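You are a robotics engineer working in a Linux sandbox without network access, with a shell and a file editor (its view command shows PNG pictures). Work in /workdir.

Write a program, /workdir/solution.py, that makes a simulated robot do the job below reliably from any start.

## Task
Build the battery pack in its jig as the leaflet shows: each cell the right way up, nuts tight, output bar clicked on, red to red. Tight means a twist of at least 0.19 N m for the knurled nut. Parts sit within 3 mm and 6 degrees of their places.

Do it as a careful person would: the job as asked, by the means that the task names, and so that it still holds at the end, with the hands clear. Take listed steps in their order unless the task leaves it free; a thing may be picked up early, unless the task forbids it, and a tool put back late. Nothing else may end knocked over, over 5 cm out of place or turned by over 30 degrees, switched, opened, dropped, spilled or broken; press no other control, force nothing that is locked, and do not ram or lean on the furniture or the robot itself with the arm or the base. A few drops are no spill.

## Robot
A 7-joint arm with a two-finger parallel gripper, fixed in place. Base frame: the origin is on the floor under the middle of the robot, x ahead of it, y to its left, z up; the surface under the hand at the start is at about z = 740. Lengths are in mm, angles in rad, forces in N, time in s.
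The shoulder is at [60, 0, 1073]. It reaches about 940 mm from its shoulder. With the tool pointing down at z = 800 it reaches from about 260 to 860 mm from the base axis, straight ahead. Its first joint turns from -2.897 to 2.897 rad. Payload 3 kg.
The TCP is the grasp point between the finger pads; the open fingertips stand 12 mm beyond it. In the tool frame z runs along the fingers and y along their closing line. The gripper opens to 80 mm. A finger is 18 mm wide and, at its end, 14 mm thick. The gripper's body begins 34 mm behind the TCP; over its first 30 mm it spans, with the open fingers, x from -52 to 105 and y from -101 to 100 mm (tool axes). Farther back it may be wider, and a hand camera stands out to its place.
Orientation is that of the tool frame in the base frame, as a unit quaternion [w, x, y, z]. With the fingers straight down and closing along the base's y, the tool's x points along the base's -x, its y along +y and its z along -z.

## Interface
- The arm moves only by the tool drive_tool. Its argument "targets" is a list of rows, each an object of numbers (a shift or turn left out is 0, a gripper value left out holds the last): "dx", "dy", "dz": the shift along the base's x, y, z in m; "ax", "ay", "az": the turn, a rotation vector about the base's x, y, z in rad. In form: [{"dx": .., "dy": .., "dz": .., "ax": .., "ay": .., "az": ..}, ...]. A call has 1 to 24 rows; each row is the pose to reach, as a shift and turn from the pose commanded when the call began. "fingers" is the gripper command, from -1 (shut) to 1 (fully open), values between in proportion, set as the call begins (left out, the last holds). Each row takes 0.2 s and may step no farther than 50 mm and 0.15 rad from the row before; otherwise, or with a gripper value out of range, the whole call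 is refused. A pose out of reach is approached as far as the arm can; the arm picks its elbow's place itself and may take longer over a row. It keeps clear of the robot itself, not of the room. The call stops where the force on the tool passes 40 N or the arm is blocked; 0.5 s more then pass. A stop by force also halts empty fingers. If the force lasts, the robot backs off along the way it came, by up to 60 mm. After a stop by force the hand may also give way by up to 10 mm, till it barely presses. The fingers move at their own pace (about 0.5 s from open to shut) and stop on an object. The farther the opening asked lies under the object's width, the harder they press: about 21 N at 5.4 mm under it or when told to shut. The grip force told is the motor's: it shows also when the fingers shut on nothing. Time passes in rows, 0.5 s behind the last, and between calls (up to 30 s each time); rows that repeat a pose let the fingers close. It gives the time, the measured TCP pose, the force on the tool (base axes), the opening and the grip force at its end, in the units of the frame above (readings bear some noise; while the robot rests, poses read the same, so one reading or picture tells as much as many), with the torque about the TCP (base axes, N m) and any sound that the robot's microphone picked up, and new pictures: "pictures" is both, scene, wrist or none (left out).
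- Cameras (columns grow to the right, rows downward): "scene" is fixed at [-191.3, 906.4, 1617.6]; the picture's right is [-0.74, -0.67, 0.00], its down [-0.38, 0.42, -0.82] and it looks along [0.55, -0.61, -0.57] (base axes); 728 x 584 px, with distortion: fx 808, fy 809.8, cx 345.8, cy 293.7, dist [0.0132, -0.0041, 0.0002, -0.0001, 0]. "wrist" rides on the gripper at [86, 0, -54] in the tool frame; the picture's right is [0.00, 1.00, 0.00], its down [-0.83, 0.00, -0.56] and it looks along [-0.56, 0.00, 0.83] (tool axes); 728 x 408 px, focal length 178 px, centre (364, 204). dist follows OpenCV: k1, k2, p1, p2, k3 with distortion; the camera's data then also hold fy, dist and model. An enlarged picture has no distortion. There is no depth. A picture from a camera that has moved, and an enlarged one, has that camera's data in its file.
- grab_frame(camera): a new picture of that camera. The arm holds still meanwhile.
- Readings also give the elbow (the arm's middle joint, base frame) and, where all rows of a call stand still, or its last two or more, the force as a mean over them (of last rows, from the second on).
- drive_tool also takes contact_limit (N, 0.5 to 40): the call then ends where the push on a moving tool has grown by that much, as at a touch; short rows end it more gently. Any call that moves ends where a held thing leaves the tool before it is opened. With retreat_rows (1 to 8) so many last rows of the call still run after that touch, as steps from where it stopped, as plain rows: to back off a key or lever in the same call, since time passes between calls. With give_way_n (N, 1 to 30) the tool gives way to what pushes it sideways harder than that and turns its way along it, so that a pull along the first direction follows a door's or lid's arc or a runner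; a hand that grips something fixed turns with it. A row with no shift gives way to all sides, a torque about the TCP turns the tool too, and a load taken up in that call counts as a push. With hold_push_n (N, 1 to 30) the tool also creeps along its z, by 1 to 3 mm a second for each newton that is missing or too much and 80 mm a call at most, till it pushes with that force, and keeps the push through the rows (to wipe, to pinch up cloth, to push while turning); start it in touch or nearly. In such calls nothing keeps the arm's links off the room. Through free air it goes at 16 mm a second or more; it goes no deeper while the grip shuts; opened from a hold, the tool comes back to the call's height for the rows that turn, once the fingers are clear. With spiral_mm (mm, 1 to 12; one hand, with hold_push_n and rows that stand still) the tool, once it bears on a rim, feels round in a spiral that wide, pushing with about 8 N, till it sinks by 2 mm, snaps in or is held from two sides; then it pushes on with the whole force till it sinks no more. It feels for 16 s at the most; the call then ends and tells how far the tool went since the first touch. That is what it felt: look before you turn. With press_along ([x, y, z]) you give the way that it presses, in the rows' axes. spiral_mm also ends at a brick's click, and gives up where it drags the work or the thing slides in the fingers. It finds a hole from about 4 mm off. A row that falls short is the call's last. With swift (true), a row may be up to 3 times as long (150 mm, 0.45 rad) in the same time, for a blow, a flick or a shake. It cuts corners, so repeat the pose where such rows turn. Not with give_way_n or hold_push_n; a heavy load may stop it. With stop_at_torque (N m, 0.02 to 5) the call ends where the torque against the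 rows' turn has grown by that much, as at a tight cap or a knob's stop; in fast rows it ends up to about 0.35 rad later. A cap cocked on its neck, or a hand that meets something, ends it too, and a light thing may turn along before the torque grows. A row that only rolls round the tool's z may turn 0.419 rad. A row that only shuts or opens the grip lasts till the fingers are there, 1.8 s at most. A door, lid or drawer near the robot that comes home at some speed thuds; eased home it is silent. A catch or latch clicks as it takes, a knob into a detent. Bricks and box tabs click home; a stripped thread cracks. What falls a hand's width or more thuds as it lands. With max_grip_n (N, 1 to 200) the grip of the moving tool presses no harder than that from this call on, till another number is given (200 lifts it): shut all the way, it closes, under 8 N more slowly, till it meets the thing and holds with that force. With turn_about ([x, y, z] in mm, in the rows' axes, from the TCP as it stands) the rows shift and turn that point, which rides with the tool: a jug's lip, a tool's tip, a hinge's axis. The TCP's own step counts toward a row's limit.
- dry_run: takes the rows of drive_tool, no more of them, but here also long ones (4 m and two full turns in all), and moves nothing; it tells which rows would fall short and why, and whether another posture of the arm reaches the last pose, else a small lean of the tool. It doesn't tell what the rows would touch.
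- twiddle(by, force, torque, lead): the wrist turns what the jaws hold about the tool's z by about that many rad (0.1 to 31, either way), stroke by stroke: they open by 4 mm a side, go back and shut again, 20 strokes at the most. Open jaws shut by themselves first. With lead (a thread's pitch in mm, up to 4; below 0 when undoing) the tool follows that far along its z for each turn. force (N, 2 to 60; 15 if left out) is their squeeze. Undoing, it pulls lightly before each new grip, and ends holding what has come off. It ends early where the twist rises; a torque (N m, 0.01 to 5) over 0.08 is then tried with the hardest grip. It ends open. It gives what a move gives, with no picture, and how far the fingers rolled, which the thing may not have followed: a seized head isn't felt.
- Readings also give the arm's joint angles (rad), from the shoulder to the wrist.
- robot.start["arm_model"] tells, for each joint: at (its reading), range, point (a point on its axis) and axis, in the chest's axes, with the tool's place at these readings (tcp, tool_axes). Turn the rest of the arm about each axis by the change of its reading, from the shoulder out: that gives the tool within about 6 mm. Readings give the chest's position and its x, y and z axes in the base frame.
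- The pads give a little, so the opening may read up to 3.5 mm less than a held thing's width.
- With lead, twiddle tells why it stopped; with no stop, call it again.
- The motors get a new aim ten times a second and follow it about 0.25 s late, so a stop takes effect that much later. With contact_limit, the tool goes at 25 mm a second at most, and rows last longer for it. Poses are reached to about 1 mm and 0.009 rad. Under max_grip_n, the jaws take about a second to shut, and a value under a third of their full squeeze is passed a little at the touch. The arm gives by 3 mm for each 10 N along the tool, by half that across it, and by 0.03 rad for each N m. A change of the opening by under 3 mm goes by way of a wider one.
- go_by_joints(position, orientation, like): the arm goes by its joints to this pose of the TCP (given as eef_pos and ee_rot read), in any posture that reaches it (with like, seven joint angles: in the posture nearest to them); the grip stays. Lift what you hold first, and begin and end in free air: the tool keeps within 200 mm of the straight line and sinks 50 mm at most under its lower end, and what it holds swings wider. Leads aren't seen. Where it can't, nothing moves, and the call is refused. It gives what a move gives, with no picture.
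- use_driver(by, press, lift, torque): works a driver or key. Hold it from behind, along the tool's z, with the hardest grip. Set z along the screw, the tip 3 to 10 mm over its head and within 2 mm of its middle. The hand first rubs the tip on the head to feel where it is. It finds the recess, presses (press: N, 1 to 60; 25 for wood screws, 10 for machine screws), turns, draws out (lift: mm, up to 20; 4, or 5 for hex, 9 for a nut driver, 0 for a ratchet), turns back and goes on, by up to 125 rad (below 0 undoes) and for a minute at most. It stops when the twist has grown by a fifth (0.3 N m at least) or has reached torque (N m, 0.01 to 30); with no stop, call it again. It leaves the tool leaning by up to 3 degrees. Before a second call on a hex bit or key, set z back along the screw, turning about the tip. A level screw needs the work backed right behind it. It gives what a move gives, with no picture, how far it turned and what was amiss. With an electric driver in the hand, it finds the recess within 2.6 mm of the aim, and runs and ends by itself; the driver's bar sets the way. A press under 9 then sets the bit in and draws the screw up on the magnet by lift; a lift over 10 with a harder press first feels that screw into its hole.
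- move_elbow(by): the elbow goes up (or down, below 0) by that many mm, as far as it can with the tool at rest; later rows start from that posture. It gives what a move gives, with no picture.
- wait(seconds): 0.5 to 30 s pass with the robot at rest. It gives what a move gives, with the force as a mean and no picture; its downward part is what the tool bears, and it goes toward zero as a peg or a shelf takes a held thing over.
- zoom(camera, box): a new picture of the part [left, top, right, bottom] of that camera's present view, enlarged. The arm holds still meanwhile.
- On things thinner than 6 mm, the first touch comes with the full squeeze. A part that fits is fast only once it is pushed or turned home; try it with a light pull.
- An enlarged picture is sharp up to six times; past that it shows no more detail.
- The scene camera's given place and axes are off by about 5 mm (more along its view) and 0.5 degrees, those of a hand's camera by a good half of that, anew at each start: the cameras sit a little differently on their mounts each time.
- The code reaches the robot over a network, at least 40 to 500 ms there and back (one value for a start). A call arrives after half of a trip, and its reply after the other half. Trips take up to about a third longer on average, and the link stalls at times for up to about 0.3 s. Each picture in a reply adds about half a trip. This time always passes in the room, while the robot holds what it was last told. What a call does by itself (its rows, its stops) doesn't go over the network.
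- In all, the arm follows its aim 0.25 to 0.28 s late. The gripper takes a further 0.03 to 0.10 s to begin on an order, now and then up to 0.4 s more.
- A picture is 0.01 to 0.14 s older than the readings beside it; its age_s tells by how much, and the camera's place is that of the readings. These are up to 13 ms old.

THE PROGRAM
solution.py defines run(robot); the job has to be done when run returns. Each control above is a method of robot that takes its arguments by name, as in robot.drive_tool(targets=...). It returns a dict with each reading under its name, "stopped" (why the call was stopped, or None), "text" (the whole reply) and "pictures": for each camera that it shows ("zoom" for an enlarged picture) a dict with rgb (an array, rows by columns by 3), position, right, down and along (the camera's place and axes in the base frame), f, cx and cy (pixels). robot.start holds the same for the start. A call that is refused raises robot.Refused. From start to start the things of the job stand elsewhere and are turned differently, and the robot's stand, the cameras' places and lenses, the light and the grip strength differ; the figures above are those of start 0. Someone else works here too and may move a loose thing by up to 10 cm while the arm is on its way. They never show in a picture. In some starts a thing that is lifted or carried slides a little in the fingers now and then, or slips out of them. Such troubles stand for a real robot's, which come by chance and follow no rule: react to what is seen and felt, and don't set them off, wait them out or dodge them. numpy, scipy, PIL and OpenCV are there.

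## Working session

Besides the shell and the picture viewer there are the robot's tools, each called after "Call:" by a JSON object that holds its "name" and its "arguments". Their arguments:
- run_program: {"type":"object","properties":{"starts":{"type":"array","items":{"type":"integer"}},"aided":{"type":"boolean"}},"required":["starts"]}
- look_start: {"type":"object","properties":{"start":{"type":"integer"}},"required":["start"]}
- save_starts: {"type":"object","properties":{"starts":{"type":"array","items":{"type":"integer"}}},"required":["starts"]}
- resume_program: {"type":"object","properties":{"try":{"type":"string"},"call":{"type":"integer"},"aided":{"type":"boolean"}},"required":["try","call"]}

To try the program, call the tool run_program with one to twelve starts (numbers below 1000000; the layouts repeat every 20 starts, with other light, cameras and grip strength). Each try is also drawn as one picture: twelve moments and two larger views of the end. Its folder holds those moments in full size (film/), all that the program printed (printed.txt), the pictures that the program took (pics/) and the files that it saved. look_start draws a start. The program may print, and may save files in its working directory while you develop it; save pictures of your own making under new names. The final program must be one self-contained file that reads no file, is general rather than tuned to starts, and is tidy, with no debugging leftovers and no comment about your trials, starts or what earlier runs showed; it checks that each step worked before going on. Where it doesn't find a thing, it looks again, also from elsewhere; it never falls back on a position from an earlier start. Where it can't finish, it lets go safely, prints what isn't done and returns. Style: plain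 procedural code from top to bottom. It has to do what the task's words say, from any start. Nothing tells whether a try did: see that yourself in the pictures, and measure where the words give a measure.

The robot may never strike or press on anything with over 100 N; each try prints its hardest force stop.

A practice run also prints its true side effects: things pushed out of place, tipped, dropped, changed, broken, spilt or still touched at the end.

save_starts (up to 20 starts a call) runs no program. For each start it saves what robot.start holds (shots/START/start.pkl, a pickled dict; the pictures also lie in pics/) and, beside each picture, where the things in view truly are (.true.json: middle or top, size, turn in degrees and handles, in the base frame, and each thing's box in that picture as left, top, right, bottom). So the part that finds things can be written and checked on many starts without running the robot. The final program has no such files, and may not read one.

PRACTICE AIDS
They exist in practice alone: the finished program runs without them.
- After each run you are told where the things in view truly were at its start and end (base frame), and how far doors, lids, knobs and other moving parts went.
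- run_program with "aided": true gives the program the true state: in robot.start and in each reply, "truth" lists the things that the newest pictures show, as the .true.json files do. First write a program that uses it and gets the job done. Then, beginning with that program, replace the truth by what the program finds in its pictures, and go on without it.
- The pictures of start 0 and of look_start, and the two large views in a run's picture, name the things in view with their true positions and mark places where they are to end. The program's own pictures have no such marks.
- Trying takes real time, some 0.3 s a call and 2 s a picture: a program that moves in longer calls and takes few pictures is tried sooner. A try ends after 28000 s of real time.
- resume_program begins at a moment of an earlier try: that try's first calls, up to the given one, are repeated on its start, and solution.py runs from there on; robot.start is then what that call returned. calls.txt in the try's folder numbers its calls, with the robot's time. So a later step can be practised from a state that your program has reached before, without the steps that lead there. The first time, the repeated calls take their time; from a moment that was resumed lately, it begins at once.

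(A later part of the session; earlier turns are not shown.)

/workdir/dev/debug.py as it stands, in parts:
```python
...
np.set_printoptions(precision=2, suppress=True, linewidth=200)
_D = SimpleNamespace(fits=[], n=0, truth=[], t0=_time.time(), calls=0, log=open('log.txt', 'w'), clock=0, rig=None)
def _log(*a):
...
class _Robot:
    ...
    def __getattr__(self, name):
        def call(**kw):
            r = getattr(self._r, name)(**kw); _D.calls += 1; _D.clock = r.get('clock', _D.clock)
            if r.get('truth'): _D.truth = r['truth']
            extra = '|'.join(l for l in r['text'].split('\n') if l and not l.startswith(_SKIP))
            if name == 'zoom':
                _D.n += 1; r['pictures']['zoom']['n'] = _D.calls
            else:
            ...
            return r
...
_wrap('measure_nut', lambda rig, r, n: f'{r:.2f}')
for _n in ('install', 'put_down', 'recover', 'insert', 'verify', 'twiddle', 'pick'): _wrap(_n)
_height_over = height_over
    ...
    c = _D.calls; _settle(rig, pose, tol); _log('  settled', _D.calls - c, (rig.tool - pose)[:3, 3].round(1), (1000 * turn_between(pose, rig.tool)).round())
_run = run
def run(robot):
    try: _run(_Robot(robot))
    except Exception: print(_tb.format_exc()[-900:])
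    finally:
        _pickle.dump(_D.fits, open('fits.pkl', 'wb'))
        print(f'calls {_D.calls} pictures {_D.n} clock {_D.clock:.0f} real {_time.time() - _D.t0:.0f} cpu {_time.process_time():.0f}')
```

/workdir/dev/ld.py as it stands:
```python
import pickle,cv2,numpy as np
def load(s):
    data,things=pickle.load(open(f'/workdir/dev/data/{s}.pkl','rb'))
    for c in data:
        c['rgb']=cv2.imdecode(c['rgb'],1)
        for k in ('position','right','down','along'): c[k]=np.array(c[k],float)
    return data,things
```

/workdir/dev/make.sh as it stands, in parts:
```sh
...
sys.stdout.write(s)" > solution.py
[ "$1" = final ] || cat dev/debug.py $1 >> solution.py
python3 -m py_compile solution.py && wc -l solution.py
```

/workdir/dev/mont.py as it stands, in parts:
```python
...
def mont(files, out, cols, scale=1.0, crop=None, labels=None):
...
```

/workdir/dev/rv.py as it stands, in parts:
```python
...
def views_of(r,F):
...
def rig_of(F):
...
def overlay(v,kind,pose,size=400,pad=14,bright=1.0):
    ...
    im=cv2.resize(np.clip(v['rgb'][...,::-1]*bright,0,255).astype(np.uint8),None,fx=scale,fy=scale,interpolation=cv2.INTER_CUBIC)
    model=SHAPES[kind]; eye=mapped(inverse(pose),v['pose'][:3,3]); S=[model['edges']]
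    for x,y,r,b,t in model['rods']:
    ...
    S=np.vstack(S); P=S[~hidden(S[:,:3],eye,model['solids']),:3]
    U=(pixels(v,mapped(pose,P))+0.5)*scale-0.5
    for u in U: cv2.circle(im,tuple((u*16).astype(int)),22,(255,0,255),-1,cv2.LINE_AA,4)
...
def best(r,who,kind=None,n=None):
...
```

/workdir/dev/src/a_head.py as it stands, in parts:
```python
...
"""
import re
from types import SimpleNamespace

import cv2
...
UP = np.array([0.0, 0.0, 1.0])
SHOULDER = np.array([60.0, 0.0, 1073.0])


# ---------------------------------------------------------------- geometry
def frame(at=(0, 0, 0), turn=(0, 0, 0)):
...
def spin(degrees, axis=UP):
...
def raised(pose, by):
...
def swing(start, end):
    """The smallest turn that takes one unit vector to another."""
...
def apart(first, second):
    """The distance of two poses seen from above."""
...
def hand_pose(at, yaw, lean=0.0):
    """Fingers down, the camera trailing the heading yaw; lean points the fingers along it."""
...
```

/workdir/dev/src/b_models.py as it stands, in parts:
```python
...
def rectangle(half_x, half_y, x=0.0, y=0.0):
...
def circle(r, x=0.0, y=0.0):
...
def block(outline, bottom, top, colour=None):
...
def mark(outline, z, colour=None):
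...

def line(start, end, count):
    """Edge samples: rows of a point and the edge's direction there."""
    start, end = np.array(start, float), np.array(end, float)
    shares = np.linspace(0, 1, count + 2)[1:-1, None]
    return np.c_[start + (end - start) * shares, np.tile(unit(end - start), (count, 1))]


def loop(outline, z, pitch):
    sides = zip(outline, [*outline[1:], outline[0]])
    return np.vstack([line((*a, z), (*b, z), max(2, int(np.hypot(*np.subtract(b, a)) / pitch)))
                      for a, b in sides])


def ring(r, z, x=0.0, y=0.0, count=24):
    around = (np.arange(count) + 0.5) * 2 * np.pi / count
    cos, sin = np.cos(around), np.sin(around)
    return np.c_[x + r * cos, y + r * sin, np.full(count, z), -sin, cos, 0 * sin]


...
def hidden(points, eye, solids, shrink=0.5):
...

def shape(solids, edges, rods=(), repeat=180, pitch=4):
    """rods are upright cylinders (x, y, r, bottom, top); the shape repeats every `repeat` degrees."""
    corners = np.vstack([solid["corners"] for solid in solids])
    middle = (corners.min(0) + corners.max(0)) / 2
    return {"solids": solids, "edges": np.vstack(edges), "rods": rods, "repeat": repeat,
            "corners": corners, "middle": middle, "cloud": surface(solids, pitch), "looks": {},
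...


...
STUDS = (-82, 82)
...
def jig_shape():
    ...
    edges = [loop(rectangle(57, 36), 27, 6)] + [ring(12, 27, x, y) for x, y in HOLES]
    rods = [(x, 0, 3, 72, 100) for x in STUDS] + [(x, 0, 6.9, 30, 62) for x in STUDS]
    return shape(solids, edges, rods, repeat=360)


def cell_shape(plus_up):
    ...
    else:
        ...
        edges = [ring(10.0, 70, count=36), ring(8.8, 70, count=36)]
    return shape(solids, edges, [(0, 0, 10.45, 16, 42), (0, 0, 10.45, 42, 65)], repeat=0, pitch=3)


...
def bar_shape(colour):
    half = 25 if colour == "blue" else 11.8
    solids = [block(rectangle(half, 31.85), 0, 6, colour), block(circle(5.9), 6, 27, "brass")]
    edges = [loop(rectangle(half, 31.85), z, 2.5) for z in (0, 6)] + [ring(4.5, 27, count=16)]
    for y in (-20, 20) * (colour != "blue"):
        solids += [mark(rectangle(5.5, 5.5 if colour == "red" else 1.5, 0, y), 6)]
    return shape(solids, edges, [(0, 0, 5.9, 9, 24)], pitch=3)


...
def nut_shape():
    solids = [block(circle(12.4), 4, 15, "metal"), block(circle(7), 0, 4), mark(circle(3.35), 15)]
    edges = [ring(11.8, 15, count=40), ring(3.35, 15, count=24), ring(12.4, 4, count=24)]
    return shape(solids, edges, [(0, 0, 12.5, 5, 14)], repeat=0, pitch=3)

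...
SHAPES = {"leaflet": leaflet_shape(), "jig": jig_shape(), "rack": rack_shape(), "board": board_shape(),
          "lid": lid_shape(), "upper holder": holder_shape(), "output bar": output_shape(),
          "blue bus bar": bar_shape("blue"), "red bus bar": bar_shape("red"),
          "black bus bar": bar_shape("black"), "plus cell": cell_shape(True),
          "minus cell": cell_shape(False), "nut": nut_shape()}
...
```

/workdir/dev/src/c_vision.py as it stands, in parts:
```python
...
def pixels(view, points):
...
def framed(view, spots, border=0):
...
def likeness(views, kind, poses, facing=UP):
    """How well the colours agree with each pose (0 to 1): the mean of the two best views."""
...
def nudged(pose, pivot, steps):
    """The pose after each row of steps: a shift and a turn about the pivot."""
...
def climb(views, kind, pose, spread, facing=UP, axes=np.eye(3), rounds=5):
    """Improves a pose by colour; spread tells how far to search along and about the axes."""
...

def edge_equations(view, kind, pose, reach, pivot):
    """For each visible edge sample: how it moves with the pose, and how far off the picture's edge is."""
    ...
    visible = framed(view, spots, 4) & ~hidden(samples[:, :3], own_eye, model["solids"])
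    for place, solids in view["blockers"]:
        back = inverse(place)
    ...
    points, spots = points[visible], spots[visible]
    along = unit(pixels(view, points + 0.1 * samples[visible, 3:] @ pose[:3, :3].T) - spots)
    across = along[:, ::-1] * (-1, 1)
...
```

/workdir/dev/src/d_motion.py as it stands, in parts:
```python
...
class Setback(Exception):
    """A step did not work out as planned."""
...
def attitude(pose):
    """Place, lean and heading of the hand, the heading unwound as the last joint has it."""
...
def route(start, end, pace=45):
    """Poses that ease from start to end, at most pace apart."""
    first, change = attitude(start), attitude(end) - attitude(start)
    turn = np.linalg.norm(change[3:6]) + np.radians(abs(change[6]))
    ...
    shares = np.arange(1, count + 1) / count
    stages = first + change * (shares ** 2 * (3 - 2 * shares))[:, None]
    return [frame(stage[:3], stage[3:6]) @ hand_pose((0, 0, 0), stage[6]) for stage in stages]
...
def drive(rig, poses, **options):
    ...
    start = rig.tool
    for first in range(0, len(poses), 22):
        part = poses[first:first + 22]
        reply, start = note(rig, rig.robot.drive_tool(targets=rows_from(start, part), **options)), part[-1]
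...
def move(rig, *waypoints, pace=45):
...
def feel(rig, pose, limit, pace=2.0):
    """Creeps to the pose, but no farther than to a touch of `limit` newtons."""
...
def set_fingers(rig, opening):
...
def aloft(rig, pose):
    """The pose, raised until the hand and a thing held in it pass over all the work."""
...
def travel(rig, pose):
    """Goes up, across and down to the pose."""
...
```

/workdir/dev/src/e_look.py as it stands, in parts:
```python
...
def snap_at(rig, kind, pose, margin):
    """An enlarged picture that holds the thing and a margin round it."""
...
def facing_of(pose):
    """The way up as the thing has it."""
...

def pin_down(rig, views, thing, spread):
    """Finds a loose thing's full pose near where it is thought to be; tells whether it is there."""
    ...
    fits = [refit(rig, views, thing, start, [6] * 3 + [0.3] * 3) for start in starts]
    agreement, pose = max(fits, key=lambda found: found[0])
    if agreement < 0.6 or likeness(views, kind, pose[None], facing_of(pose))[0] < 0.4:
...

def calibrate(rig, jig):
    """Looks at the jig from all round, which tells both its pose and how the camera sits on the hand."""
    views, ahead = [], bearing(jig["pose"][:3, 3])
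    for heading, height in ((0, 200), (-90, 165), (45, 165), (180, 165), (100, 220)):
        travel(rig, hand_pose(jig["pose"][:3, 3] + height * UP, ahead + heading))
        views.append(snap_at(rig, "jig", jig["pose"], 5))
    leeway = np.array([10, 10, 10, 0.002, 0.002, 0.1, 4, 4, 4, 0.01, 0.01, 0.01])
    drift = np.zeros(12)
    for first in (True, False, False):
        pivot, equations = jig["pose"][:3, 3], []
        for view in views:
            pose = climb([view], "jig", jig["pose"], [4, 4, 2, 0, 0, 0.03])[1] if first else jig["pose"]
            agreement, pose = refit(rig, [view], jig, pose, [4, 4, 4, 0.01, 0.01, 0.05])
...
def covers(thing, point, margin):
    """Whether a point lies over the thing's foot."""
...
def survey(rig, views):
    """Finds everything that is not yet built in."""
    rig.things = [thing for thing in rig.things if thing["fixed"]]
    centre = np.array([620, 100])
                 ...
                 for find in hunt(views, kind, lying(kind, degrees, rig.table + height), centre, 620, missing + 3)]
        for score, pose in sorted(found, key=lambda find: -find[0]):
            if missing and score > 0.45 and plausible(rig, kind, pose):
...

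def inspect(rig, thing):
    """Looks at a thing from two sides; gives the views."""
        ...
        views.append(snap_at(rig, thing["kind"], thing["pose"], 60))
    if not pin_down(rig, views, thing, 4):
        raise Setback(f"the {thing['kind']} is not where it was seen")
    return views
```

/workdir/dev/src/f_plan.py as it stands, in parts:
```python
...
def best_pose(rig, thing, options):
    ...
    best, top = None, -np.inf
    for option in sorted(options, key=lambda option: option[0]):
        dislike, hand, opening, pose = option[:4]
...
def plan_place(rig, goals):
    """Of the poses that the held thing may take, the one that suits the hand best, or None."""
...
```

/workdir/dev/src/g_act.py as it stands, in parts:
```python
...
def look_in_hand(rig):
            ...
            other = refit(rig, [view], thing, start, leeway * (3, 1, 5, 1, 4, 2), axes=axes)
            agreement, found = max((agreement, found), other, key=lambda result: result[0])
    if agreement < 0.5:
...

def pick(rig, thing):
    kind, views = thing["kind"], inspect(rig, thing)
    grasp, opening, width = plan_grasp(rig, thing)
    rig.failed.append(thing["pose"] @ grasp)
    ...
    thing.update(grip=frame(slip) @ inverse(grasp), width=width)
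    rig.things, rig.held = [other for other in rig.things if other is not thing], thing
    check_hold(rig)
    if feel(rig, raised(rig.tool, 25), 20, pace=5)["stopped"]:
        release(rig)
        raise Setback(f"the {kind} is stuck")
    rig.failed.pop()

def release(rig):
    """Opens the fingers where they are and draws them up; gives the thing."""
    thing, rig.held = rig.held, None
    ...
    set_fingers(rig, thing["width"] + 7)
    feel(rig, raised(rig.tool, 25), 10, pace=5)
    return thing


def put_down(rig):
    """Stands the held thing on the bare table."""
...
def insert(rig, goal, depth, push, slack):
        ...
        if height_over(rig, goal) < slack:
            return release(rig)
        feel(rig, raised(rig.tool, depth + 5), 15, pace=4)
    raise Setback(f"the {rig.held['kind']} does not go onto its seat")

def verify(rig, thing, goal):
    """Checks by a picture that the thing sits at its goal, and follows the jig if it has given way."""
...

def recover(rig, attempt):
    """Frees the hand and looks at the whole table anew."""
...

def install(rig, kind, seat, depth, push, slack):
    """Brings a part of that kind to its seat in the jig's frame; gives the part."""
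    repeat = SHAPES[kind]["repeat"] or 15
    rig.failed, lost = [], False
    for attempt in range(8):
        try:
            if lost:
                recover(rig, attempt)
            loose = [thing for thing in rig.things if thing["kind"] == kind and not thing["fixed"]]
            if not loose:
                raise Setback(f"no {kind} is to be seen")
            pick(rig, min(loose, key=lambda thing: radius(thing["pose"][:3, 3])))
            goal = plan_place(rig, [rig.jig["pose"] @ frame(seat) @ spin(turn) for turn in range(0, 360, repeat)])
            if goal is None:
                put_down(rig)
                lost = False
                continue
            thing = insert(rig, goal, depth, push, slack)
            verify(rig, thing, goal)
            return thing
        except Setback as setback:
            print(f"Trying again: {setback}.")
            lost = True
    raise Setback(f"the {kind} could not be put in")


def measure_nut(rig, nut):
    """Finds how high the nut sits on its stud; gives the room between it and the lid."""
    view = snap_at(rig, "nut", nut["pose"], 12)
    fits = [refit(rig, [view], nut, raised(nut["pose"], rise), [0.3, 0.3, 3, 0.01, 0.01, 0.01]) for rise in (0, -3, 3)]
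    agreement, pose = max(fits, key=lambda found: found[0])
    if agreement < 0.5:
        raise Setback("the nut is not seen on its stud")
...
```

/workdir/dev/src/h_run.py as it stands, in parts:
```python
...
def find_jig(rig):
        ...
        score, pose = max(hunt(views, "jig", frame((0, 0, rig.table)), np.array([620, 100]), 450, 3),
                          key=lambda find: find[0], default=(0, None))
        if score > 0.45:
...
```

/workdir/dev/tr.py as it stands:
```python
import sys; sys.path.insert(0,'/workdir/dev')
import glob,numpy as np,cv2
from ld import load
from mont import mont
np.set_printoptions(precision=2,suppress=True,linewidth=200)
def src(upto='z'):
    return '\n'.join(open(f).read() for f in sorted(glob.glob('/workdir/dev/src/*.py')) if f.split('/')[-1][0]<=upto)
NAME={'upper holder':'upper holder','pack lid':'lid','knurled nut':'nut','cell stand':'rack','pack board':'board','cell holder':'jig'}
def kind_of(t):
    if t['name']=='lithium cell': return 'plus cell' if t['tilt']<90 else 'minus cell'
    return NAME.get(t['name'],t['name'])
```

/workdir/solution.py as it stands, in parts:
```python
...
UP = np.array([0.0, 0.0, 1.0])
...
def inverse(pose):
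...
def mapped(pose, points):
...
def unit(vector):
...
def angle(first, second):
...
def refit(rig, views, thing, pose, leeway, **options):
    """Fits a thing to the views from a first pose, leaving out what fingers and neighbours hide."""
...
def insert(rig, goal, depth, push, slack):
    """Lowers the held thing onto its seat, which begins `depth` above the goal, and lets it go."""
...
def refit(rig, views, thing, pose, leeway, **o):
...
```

View /workdir/dev/m1.png

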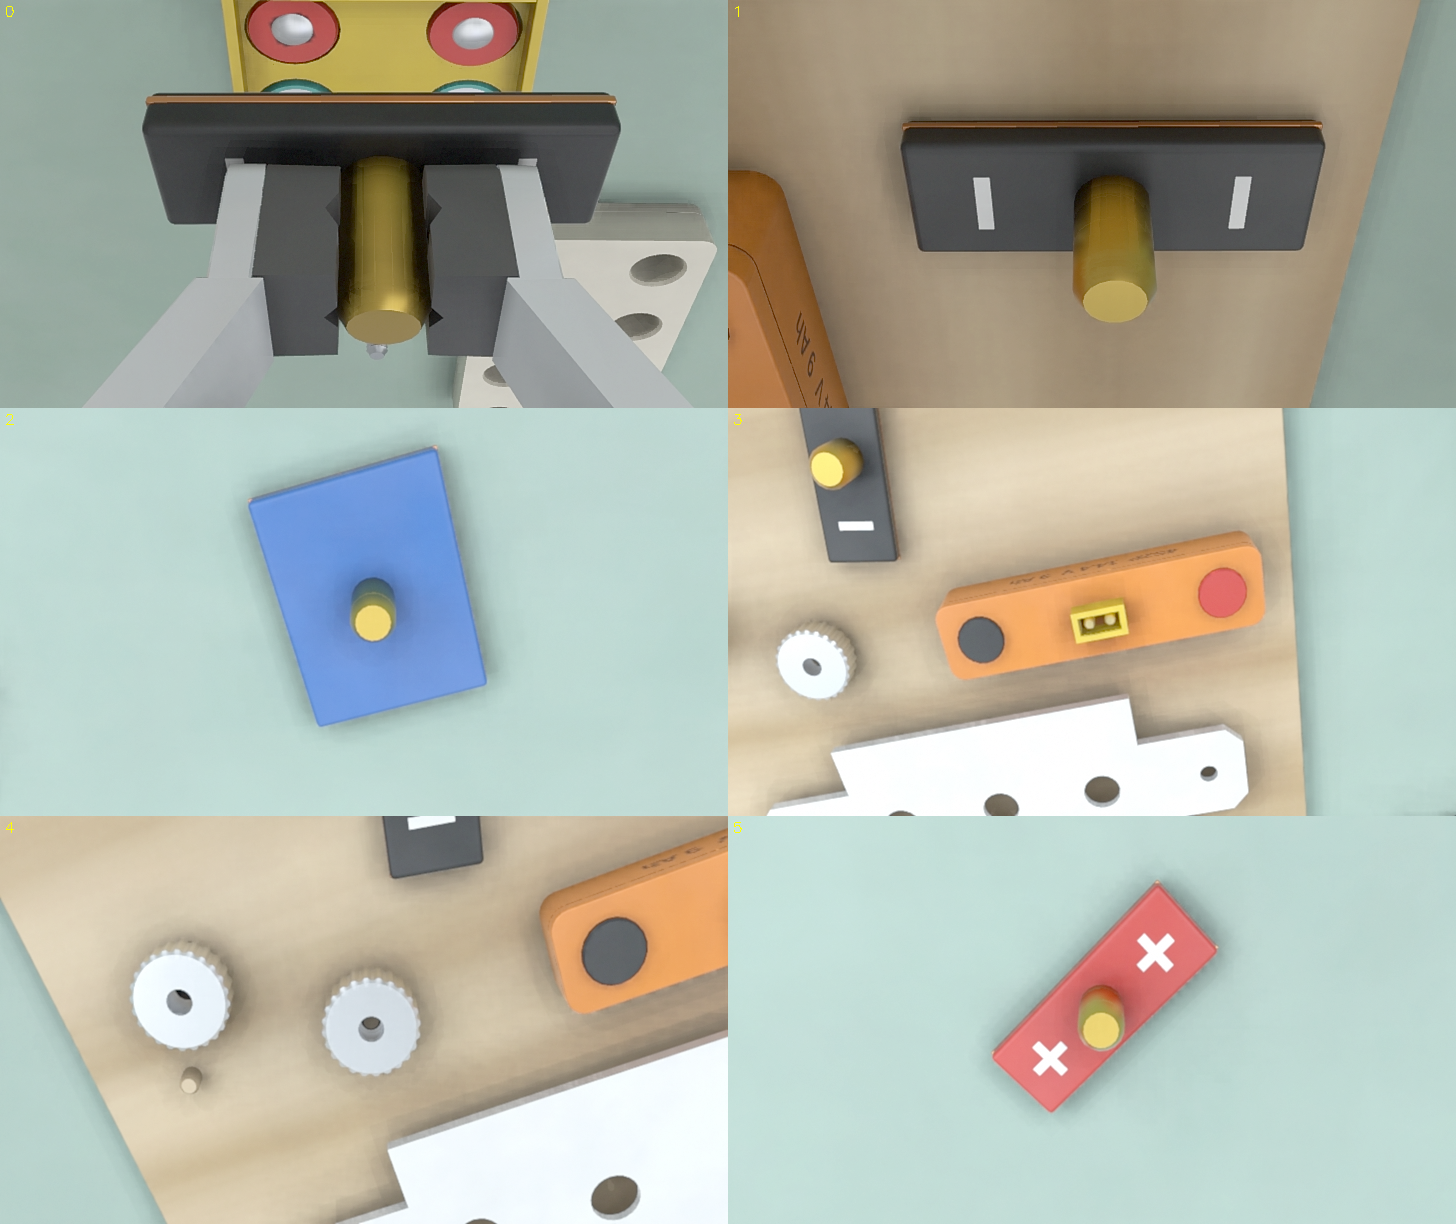

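```bash
cd /workdir; ls -ld --time-style=full-iso runs/016_*/solution.py runs/016_*/printed.txt | awk '{print $7,$9}' | cut -c1-8,19- | sort | head -20
python3 - <<'E'
p='dev/src/b_models.py'; s=open(p).read()
s=s.replace('''def line(start, end, count):
    """Edge samples: rows of a point and the edge's direction there."""
    start, end = np.array(start, float), np.array(end, float)
    shares = np.linspace(0, 1, count + 2)[1:-1, None]
    return np.c_[start + (end - start) * shares, np.tile(unit(end - start), (count, 1))]


def loop(outline, z, pitch):
    sides = zip(outline, [*outline[1:], outline[0]])
    return np.vstack([line((*a, z), (*b, z), max(2, int(np.hypot(*np.subtract(b, a)) / pitch)))
                      for a, b in sides])


def ring(r, z, x=0.0, y=0.0, count=24):
    around = (np.arange(count) + 0.5) * 2 * np.pi / count
    cos, sin = np.cos(around), np.sin(around)
    return np.c_[x + r * cos, y + r * sin, np.full(count, z), -sin, cos, 0 * sin]
''','''def line(start, end, count, rounding=0.0):
    """Edge samples: rows of a point, the edge's direction and the radius it is rounded with."""
    start, end = np.array(start, float), np.array(end, float)
    shares = np.linspace(0, 1, count + 2)[1:-1, None]
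    return np.c_[start + (end - start) * shares, np.tile([*unit(end - start), rounding], (count, 1))]


def rod(r, bottom, top, x=0.0, count=8):
    return line((x, 0, bottom), (x, 0, top), count, r)


def loop(outline, z, pitch, rounding=0.0):
    sides = zip(outline, [*outline[1:], outline[0]])
    return np.vstack([line((*a, z), (*b, z), max(2, int(np.hypot(*np.subtract(b, a)) / pitch)), rounding)
                      for a, b in sides])


def ring(r, z, x=0.0, y=0.0, count=24, rounding=0.0):
    around = (np.arange(count) + 0.5) * 2 * np.pi / count
    cos, sin = np.cos(around), np.sin(around)
    return np.c_[x + r * cos, y + r * sin, np.full(count, z), -sin, cos, 0 * sin, np.full(count, rounding)]
''')
s=s.replace('''def shape(solids, edges, rods=(), repeat=180, pitch=4):
    """rods are upright cylinders (x, y, r, bottom, top); the shape repeats every `repeat` degrees."""''','''def shape(solids, edges, repeat=180, pitch=4):
    """The model of a thing that looks the same every `repeat` degrees, or all round for 0."""''').replace('"rods": rods, ','')
s=s.replace('''    rods = [(x, 0, 3, 72, 100) for x in STUDS] + [(x, 0, 6.9, 30, 62) for x in STUDS]
    return shape(solids, edges, rods, repeat=360)''','''    edges += [rod(3, 72, 100, x) for x in STUDS] + [rod(6.9, 30, 62, x) for x in STUDS]
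    return shape(solids, edges, repeat=360)''')
s=s.replace("shape(solids, edges, [(0, 0, 10.45, 16, 42), (0, 0, 10.45, 42, 65)], repeat=0","shape(solids, edges + [rod(10.45, 16, 65, count=16)], repeat=0")
s=s.replace('''    half = 25 if colour == "blue" else 11.8
    solids = [block(rectangle(half, 31.85), 0, 6, colour), block(circle(5.9), 6, 27, "brass")]
    edges = [loop(rectangle(half, 31.85), z, 2.5) for z in (0, 6)] + [ring(4.5, 27, count=16)]
    for y in (-20, 20) * (colour != "blue"):
        solids += [mark(rectangle(5.5, 5.5 if colour == "red" else 1.5, 0, y), 6)]
    return shape(solids, edges, [(0, 0, 5.9, 9, 24)], pitch=3)''','''    half = 25 if colour == "blue" else 12
    solids = [block(rectangle(half, 32), 0, 6, colour), block(circle(5.9), 6, 27, "brass")]
    edges = [loop(rectangle(half - 1.2, 30.8), 4.8, 3, 1.2), loop(rectangle(half - 0.5, 31.5), 0.5, 3, 0.5),
             ring(4.5, 27, count=32), rod(5.9, 9, 23)]
    for y in (-20, 20) * (colour != "blue"):
        strokes = [rectangle(5, 1.4, 0, y)] + [rectangle(1.4, 5, 0, y)] * (colour == "red")
        solids += [mark(stroke, 6) for stroke in strokes]
        signs = np.vstack([loop(stroke, 6, 1.5) for stroke in strokes])
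        edges += [signs[np.abs(signs[:, :2] - (0, y)).max(1) > 2]]
    return shape(solids, edges, pitch=3)''')
s=s.replace("ring(12.4, 4, count=24)]\n    return shape(solids, edges, [(0, 0, 12.5, 5, 14)], repeat=0","ring(12.4, 4, count=24), rod(12.5, 5, 14)]\n    return shape(solids, edges, repeat=0")
open(p,'w').write(s)
p='dev/src/c_vision.py'; s=open(p).read()
a=s.index('def edge_equations'); b=s.index('    for place, solids in view["blockers"]:')
s=s[:a]+'''def edges_seen(kind, eye):
    """The edge samples that show from a place in the thing's frame; rounded ones only as outlines."""
    model = SHAPES[kind]
    rounded = model["edges"][model["edges"][:, 6] > 0]
    samples = np.vstack([model["edges"], rounded * (1, 1, 1, -1, -1, -1, 1)])
    rays, rounding = unit(samples[:, :3] - eye), samples[:, 6:]
    samples[:, :3] += rounding * unit(np.cross(rays, samples[:, 3:6]))
    return samples[~hidden(samples[:, :3] + 2.5 * rays * (rounding > 0), eye, model["solids"])]


def edge_equations(view, kind, pose, reach, pivot):
    """For each visible edge sample: how it moves with the pose, and how far off the picture's edge is."""
    eye = view["pose"][:3, 3]
    samples = edges_seen(kind, mapped(inverse(pose), eye))
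    points = mapped(pose, samples[:, :3])
    spots = pixels(view, points)
    visible = framed(view, spots, 4)
'''+s[b:]
s=s.replace("samples[visible, 3:] @","samples[visible, 3:6] @")
open(p,'w').write(s)
p='dev/rv.py'; s=open(p).read()
a=s.index("    model=SHAPES[kind]; eye"); b=s.index("    U=(pixels")
s=s[:a]+"    P=edges_seen(kind,mapped(inverse(pose),v['pose'][:3,3]))[:,:3]\n"+s[b:]
open(p,'w').write(s)
E
cat > /tmp/v.py <<'E'
import sys; sys.path.insert(0,'dev')
from rv import *
ims=[];lab=[]
for who,lee in (('pin_down',[6]*3+[.3]*3),('pick',[2]*3+[.1]*3),('look_in_hand',[2]*3+[.1]*3),('verify',[2]*3+[.1]*3)):
    F=best('018',who,'black')[0]; V=views_of('018',F)
    a,p=refit(rig_of(F),V,dict(kind=F['kind']),F['pose'],lee)
    print(who,a,p[:3,3],angle(p[:3,2],UP))
    for v in V: ims.append(overlay(v,F['kind'],p,520))
mont(ims,'dev/m1.png',3,1.0)
E
python3 /tmp/v.py
```

```text
02:18:14 runs/016_start16/solution.py
02:18:14 runs/016_start18/solution.py
02:18:18 runs/016_start12/solution.py
02:18:18 runs/016_start19/solution.py
02:18:48 runs/016_start13/solution.py
02:18:50 runs/016_start17/solution.py
02:18:57 runs/016_start11/solution.py
02:18:57 runs/016_start14/solution.py
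02:19:24 runs/016_start15/solution.py
02:19:43 runs/016_start16/printed.txt
02:19:51 runs/016_start12/printed.txt
02:19:55 runs/016_start18/printed.txt
02:20:04 runs/016_start13/printed.txt
02:20:07 runs/016_start19/printed.txt
02:20:10 runs/016_start17/printed.txt
02:20:19 runs/016_start11/printed.txt
02:20:20 runs/016_start14/printed.txt
02:20:27 runs/016_start15/printed.txt
pin_down 0.8327526132404182 [ 592.84 -175.85  745.54] 0.1994281656812245
pick 0.6829268292682927 [ 592.67 -175.74  745.03] 1.010111088494579
look_in_hand 0.6016260162601627 [622.69  79.01 874.1 ] 3.0472633383003713
verify 0.8823529411764706 [619.29  80.12 820.03] 0.6794286360989578
```

View /workdir/dev/m1.png

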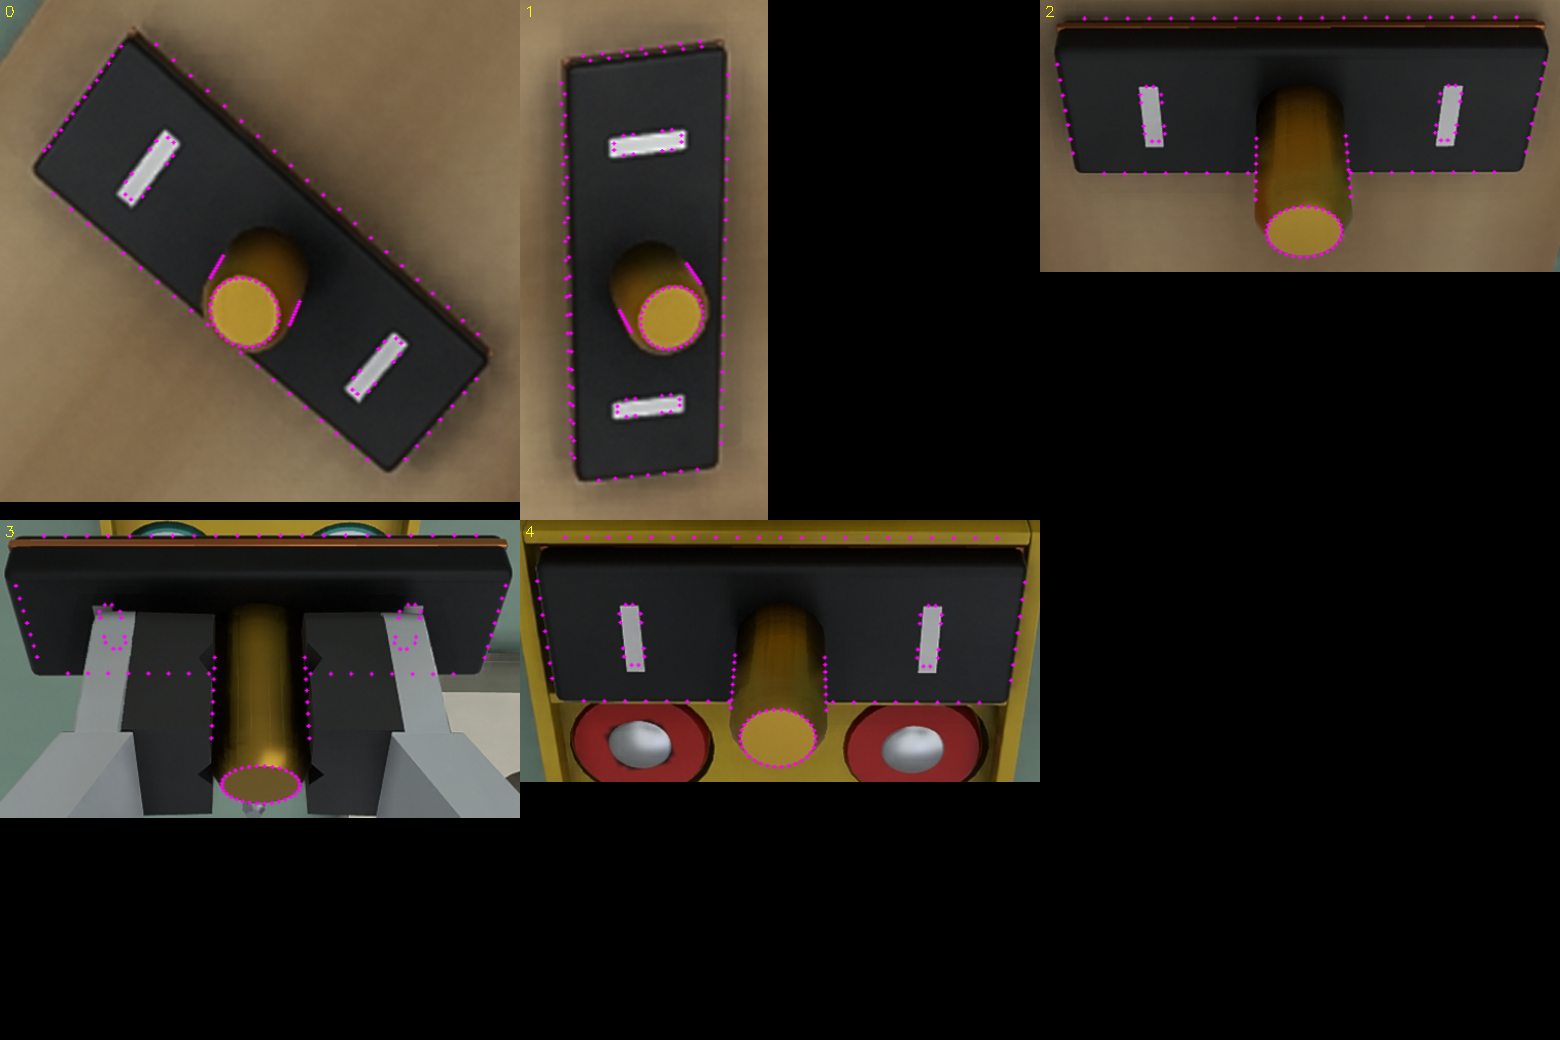

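```bash
cd /workdir; python3 - <<'E'
p='dev/src/b_models.py'; s=open(p).read()
s=s.replace("[rectangle(5, 1.4, 0, y)] + [rectangle(1.4, 5, 0, y)]","[rectangle(5.8, 1.5, 0, y)] + [rectangle(1.5, 5.8, 0, y)]")
s=s.replace("loop(rectangle(half - 1.2, 30.8), 4.8, 3, 1.2), loop(rectangle(half - 0.5, 31.5), 0.5, 3, 0.5),","loop(rectangle(half - 1.2, 30.8), 4.8, 3, 1.2), loop(rectangle(half - 0.9, 31.1), 0.7, 3, 0.7),")
s=s.replace('''    return {"solids": solids, "edges": np.vstack(edges),''','''    return {"solids": solids, "edges": np.vstack(edges), "groups": edges,''')
open(p,'w').write(s)
p='dev/src/e_look.py'; s=open(p).read()
a=s.index('def pin_down'); b=s.index('def calibrate')
s=s[:a]+'''def pin_down(rig, views, thing):
    """Finds a loose thing's full pose near where it is thought to be; tells whether it is there."""
    kind, pose = thing["kind"], thing["pose"]
    starts, leeway = [pose], [6, 6, 6, 0.3, 0.3, 0.3]
    if SHAPES[kind]["span"] < 45:
        pivot = mapped(pose, SHAPES[kind]["edges"][:, :3].mean(0))
        level = frame(pivot) @ swing(pose[:3, 2], UP) @ frame(-pivot) @ pose
        tilts = np.vstack([np.zeros((1, 7)), ring(0.35, 0, count=6), ring(0.7, 0, count=8)])[:, :3]
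        starts += list(nudged(level, pivot, np.c_[0 * tilts, tilts]))
    best = refit(rig, views, thing, pose, leeway)
    for start in starts:
        if best[0] < 0.88:
            start = climb(views, kind, start, [4, 4, 4, 0.02, 0.02, 0.05], facing_of(start))[1]
            best = max(best, refit(rig, views, thing, start, leeway), key=first)
    agreement, thing["pose"] = best
    return agreement > 0.55 and likeness(views, kind, best[1][None], facing_of(best[1]))[0] > 0.35


'''+s[b:]
s=s.replace('''    for heading, height in ((0, 200), (-90, 165), (45, 165), (180, 165), (100, 220)):
        travel(rig, hand_pose(jig["pose"][:3, 3] + height * UP, ahead + heading))
''','''    for heading, lean, distance in ((0, -25, 200), (-90, 0, 165), (0, 22, 185), (90, 0, 165), (180, -22, 180)):
        travel(rig, hand_pose(jig["pose"][:3, 3], ahead + heading, lean) @ frame((0, 0, -distance)))
''').replace("for first in (True, False, False):","for rough in (True, False, False):").replace("[1] if first else","[1] if rough else")
s=s.replace('''    rig.things = [thing for thing in rig.things if thing["fixed"]]''','''    rig.things = [thing for thing in rig.things if thing["fixed"] or covers(rig.jig, thing["pose"][:3, 3], 0)]''')
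s=s.replace('''    if not pin_down(rig, views, thing, 4):
''','''    if not pin_down(rig, views, thing):
        forget(rig, thing)
''')
s=s.replace('''def inspect(rig, thing):''','''def forget(rig, thing):
    rig.things = [other for other in rig.things if other is not thing]


def inspect(rig, thing):''')
s=s.replace("sorted(found, key=lambda find: -find[0])","sorted(found, key=first, reverse=True)")
open(p,'w').write(s)
p='dev/src/a_head.py'; s=open(p).read()
s=s.replace("import re\n","import re\nfrom operator import itemgetter\n").replace("SHOULDER = np.array([60.0, 0.0, 1073.0])\n","SHOULDER = np.array([60.0, 0.0, 1073.0])\nfirst = itemgetter(0)\n")
open(p,'w').write(s)
p='dev/src/d_motion.py'; s=open(p).read()
s=s.replace('''    first, change = attitude(start)''','''    origin, change = attitude(start)''').replace("stages = first + change","stages = origin + change")
s=s.replace('''    for first in range(0, len(poses), 22):
        part = poses[first:first + 22]''','''    for done in range(0, len(poses), 24):
        part = poses[done:done + 24]''')
open(p,'w').write(s)
p='dev/src/f_plan.py'; s=open(p).read()
s=s.replace("key=lambda option: option[0]","key=first")
open(p,'w').write(s)
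p='dev/src/g_act.py'; s=open(p).read()
s=s.replace("key=lambda result: result[0]","key=first").replace("key=lambda found: found[0]","key=first")
s=s.replace('''def pick(rig, thing):
    kind, views = thing["kind"], inspect(rig, thing)
''','''def pick(rig, thing, views):
    kind = thing["kind"]
''')
s=s.replace('''    rig.things, rig.held = [other for other in rig.things if other is not thing], thing
''','''    rig.held = thing
    forget(rig, thing)
''')
a=s.index('def verify'); b=s.index('def recover')
s=s[:a]+'''def look_back(rig, thing):
    """Looks at a thing just let go of in the jig, and follows the jig if it has given way."""
    jig = rig.jig
    move(rig, aloft(rig, rig.tool))
    set_fingers(rig, 80)
    view = snap_at(rig, "jig", jig["pose"], 10)
    agreement, pose = refit(rig, [view], jig, jig["pose"], [0.4, 0.4, 0.01, 1e-4, 1e-4, 0.006], reaches=(2, 1, 0.5))
    if agreement > 0.6:
        shift = pose @ inverse(jig["pose"])
        for other in rig.things:
            if other["fixed"]:
                other["pose"] = shift @ other["pose"]
    agreement, pose = refit(rig, [view], thing, thing["pose"], [0.7, 0.7, 3, 0.02, 0.02, 0.02])
    if agreement > 0.55:
        thing["pose"] = pose
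    return agreement > 0.55


def seated(thing, goals, slack):
    corners = SHAPES[thing["kind"]]["corners"]
    errors = np.array([mapped(thing["pose"], corners) - mapped(goal, corners) for goal in goals])
    level = abs(errors[..., 2]).max(1) < slack + 0.5
    centred = np.linalg.norm(errors[..., :2], axis=2).max(1) < 3 + 1.5 * (len(goals) > 2)
    return (level & centred).any()


'''+s[b:]
a=s.index('def install'); b=s.index('def measure_nut')
s=s[:a]+'''def install(rig, kind, seat, depth, push, slack):
    """Brings a part of that kind to its seat, given in the jig's frame; gives the part."""
    turns = [frame(seat) @ spin(degrees) for degrees in range(0, 360, SHAPES[kind]["repeat"] or 15)]
    rig.failed, lost = [], False
    for attempt in range(8):
        try:
            if lost:
                recover(rig, attempt)
            lost, goals = False, rig.jig["pose"] @ turns
            loose = [thing for thing in rig.things if thing["kind"] == kind and not thing["fixed"]]
            if not loose:
                raise Setback(f"no {kind} is to be seen")
            thing = min(loose, key=lambda thing: apart(thing["pose"], goals[0]))
            views = inspect(rig, thing)
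            if not seated(thing, goals, slack):
                pick(rig, thing, views)
                goal = plan_place(rig, goals)
                if goal is None:
                    put_down(rig)
                    continue
                insert(rig, goal, depth, push, slack)
                if not look_back(rig, thing) or not seated(thing, rig.jig["pose"] @ turns, slack):
                    continue
            thing["fixed"] = True
            return thing
        except Setback as setback:
            print(f"Trying again: {setback}.")
            lost = True
    raise Setback(f"the {kind} could not be put in")


'''+s[b:]
s=s.replace('''            return release(rig)
        feel''','''            release(rig)
            return
        feel''').replace('''draws them up; gives the thing."""''','''draws them up."""''').replace('''    feel(rig, raised(rig.tool, 25), 10, pace=5)
    return thing
''','''    feel(rig, raised(rig.tool, 25), 10, pace=5)
''')
open(p,'w').write(s)
p='dev/src/h_run.py'; s=open(p).read()
s=s.replace("key=lambda find: find[0]","key=first")
open(p,'w').write(s)
p='dev/debug.py'; s=open(p).read()
s=s.replace("'insert', 'verify',","'insert', 'look_back',")
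s=s.replace("            r = getattr(self._r, name)(**kw); _D.calls","            t = _time.time(); r = getattr(self._r, name)(**kw); _D.spent[name] = _D.spent.get(name, 0) + _time.time() - t; _D.calls")
s=s.replace("rig=None)","rig=None, spent={})").replace("cpu {_time.process_time():.0f}')","cpu {_time.process_time():.0f}', {k: round(v) for k, v in _D.spent.items()})")
s=s.replace("_run = run\n","""_seated = seated
def seated(thing, goals, slack):
    r = _seated(thing, goals, slack); _log('  seated', r, (thing['pose'] - goals[0])[:3, 3].round(1)); return r
_run = run
""")
open(p,'w').write(s)
E
dev/make.sh
```

```text
1266 solution.py
```

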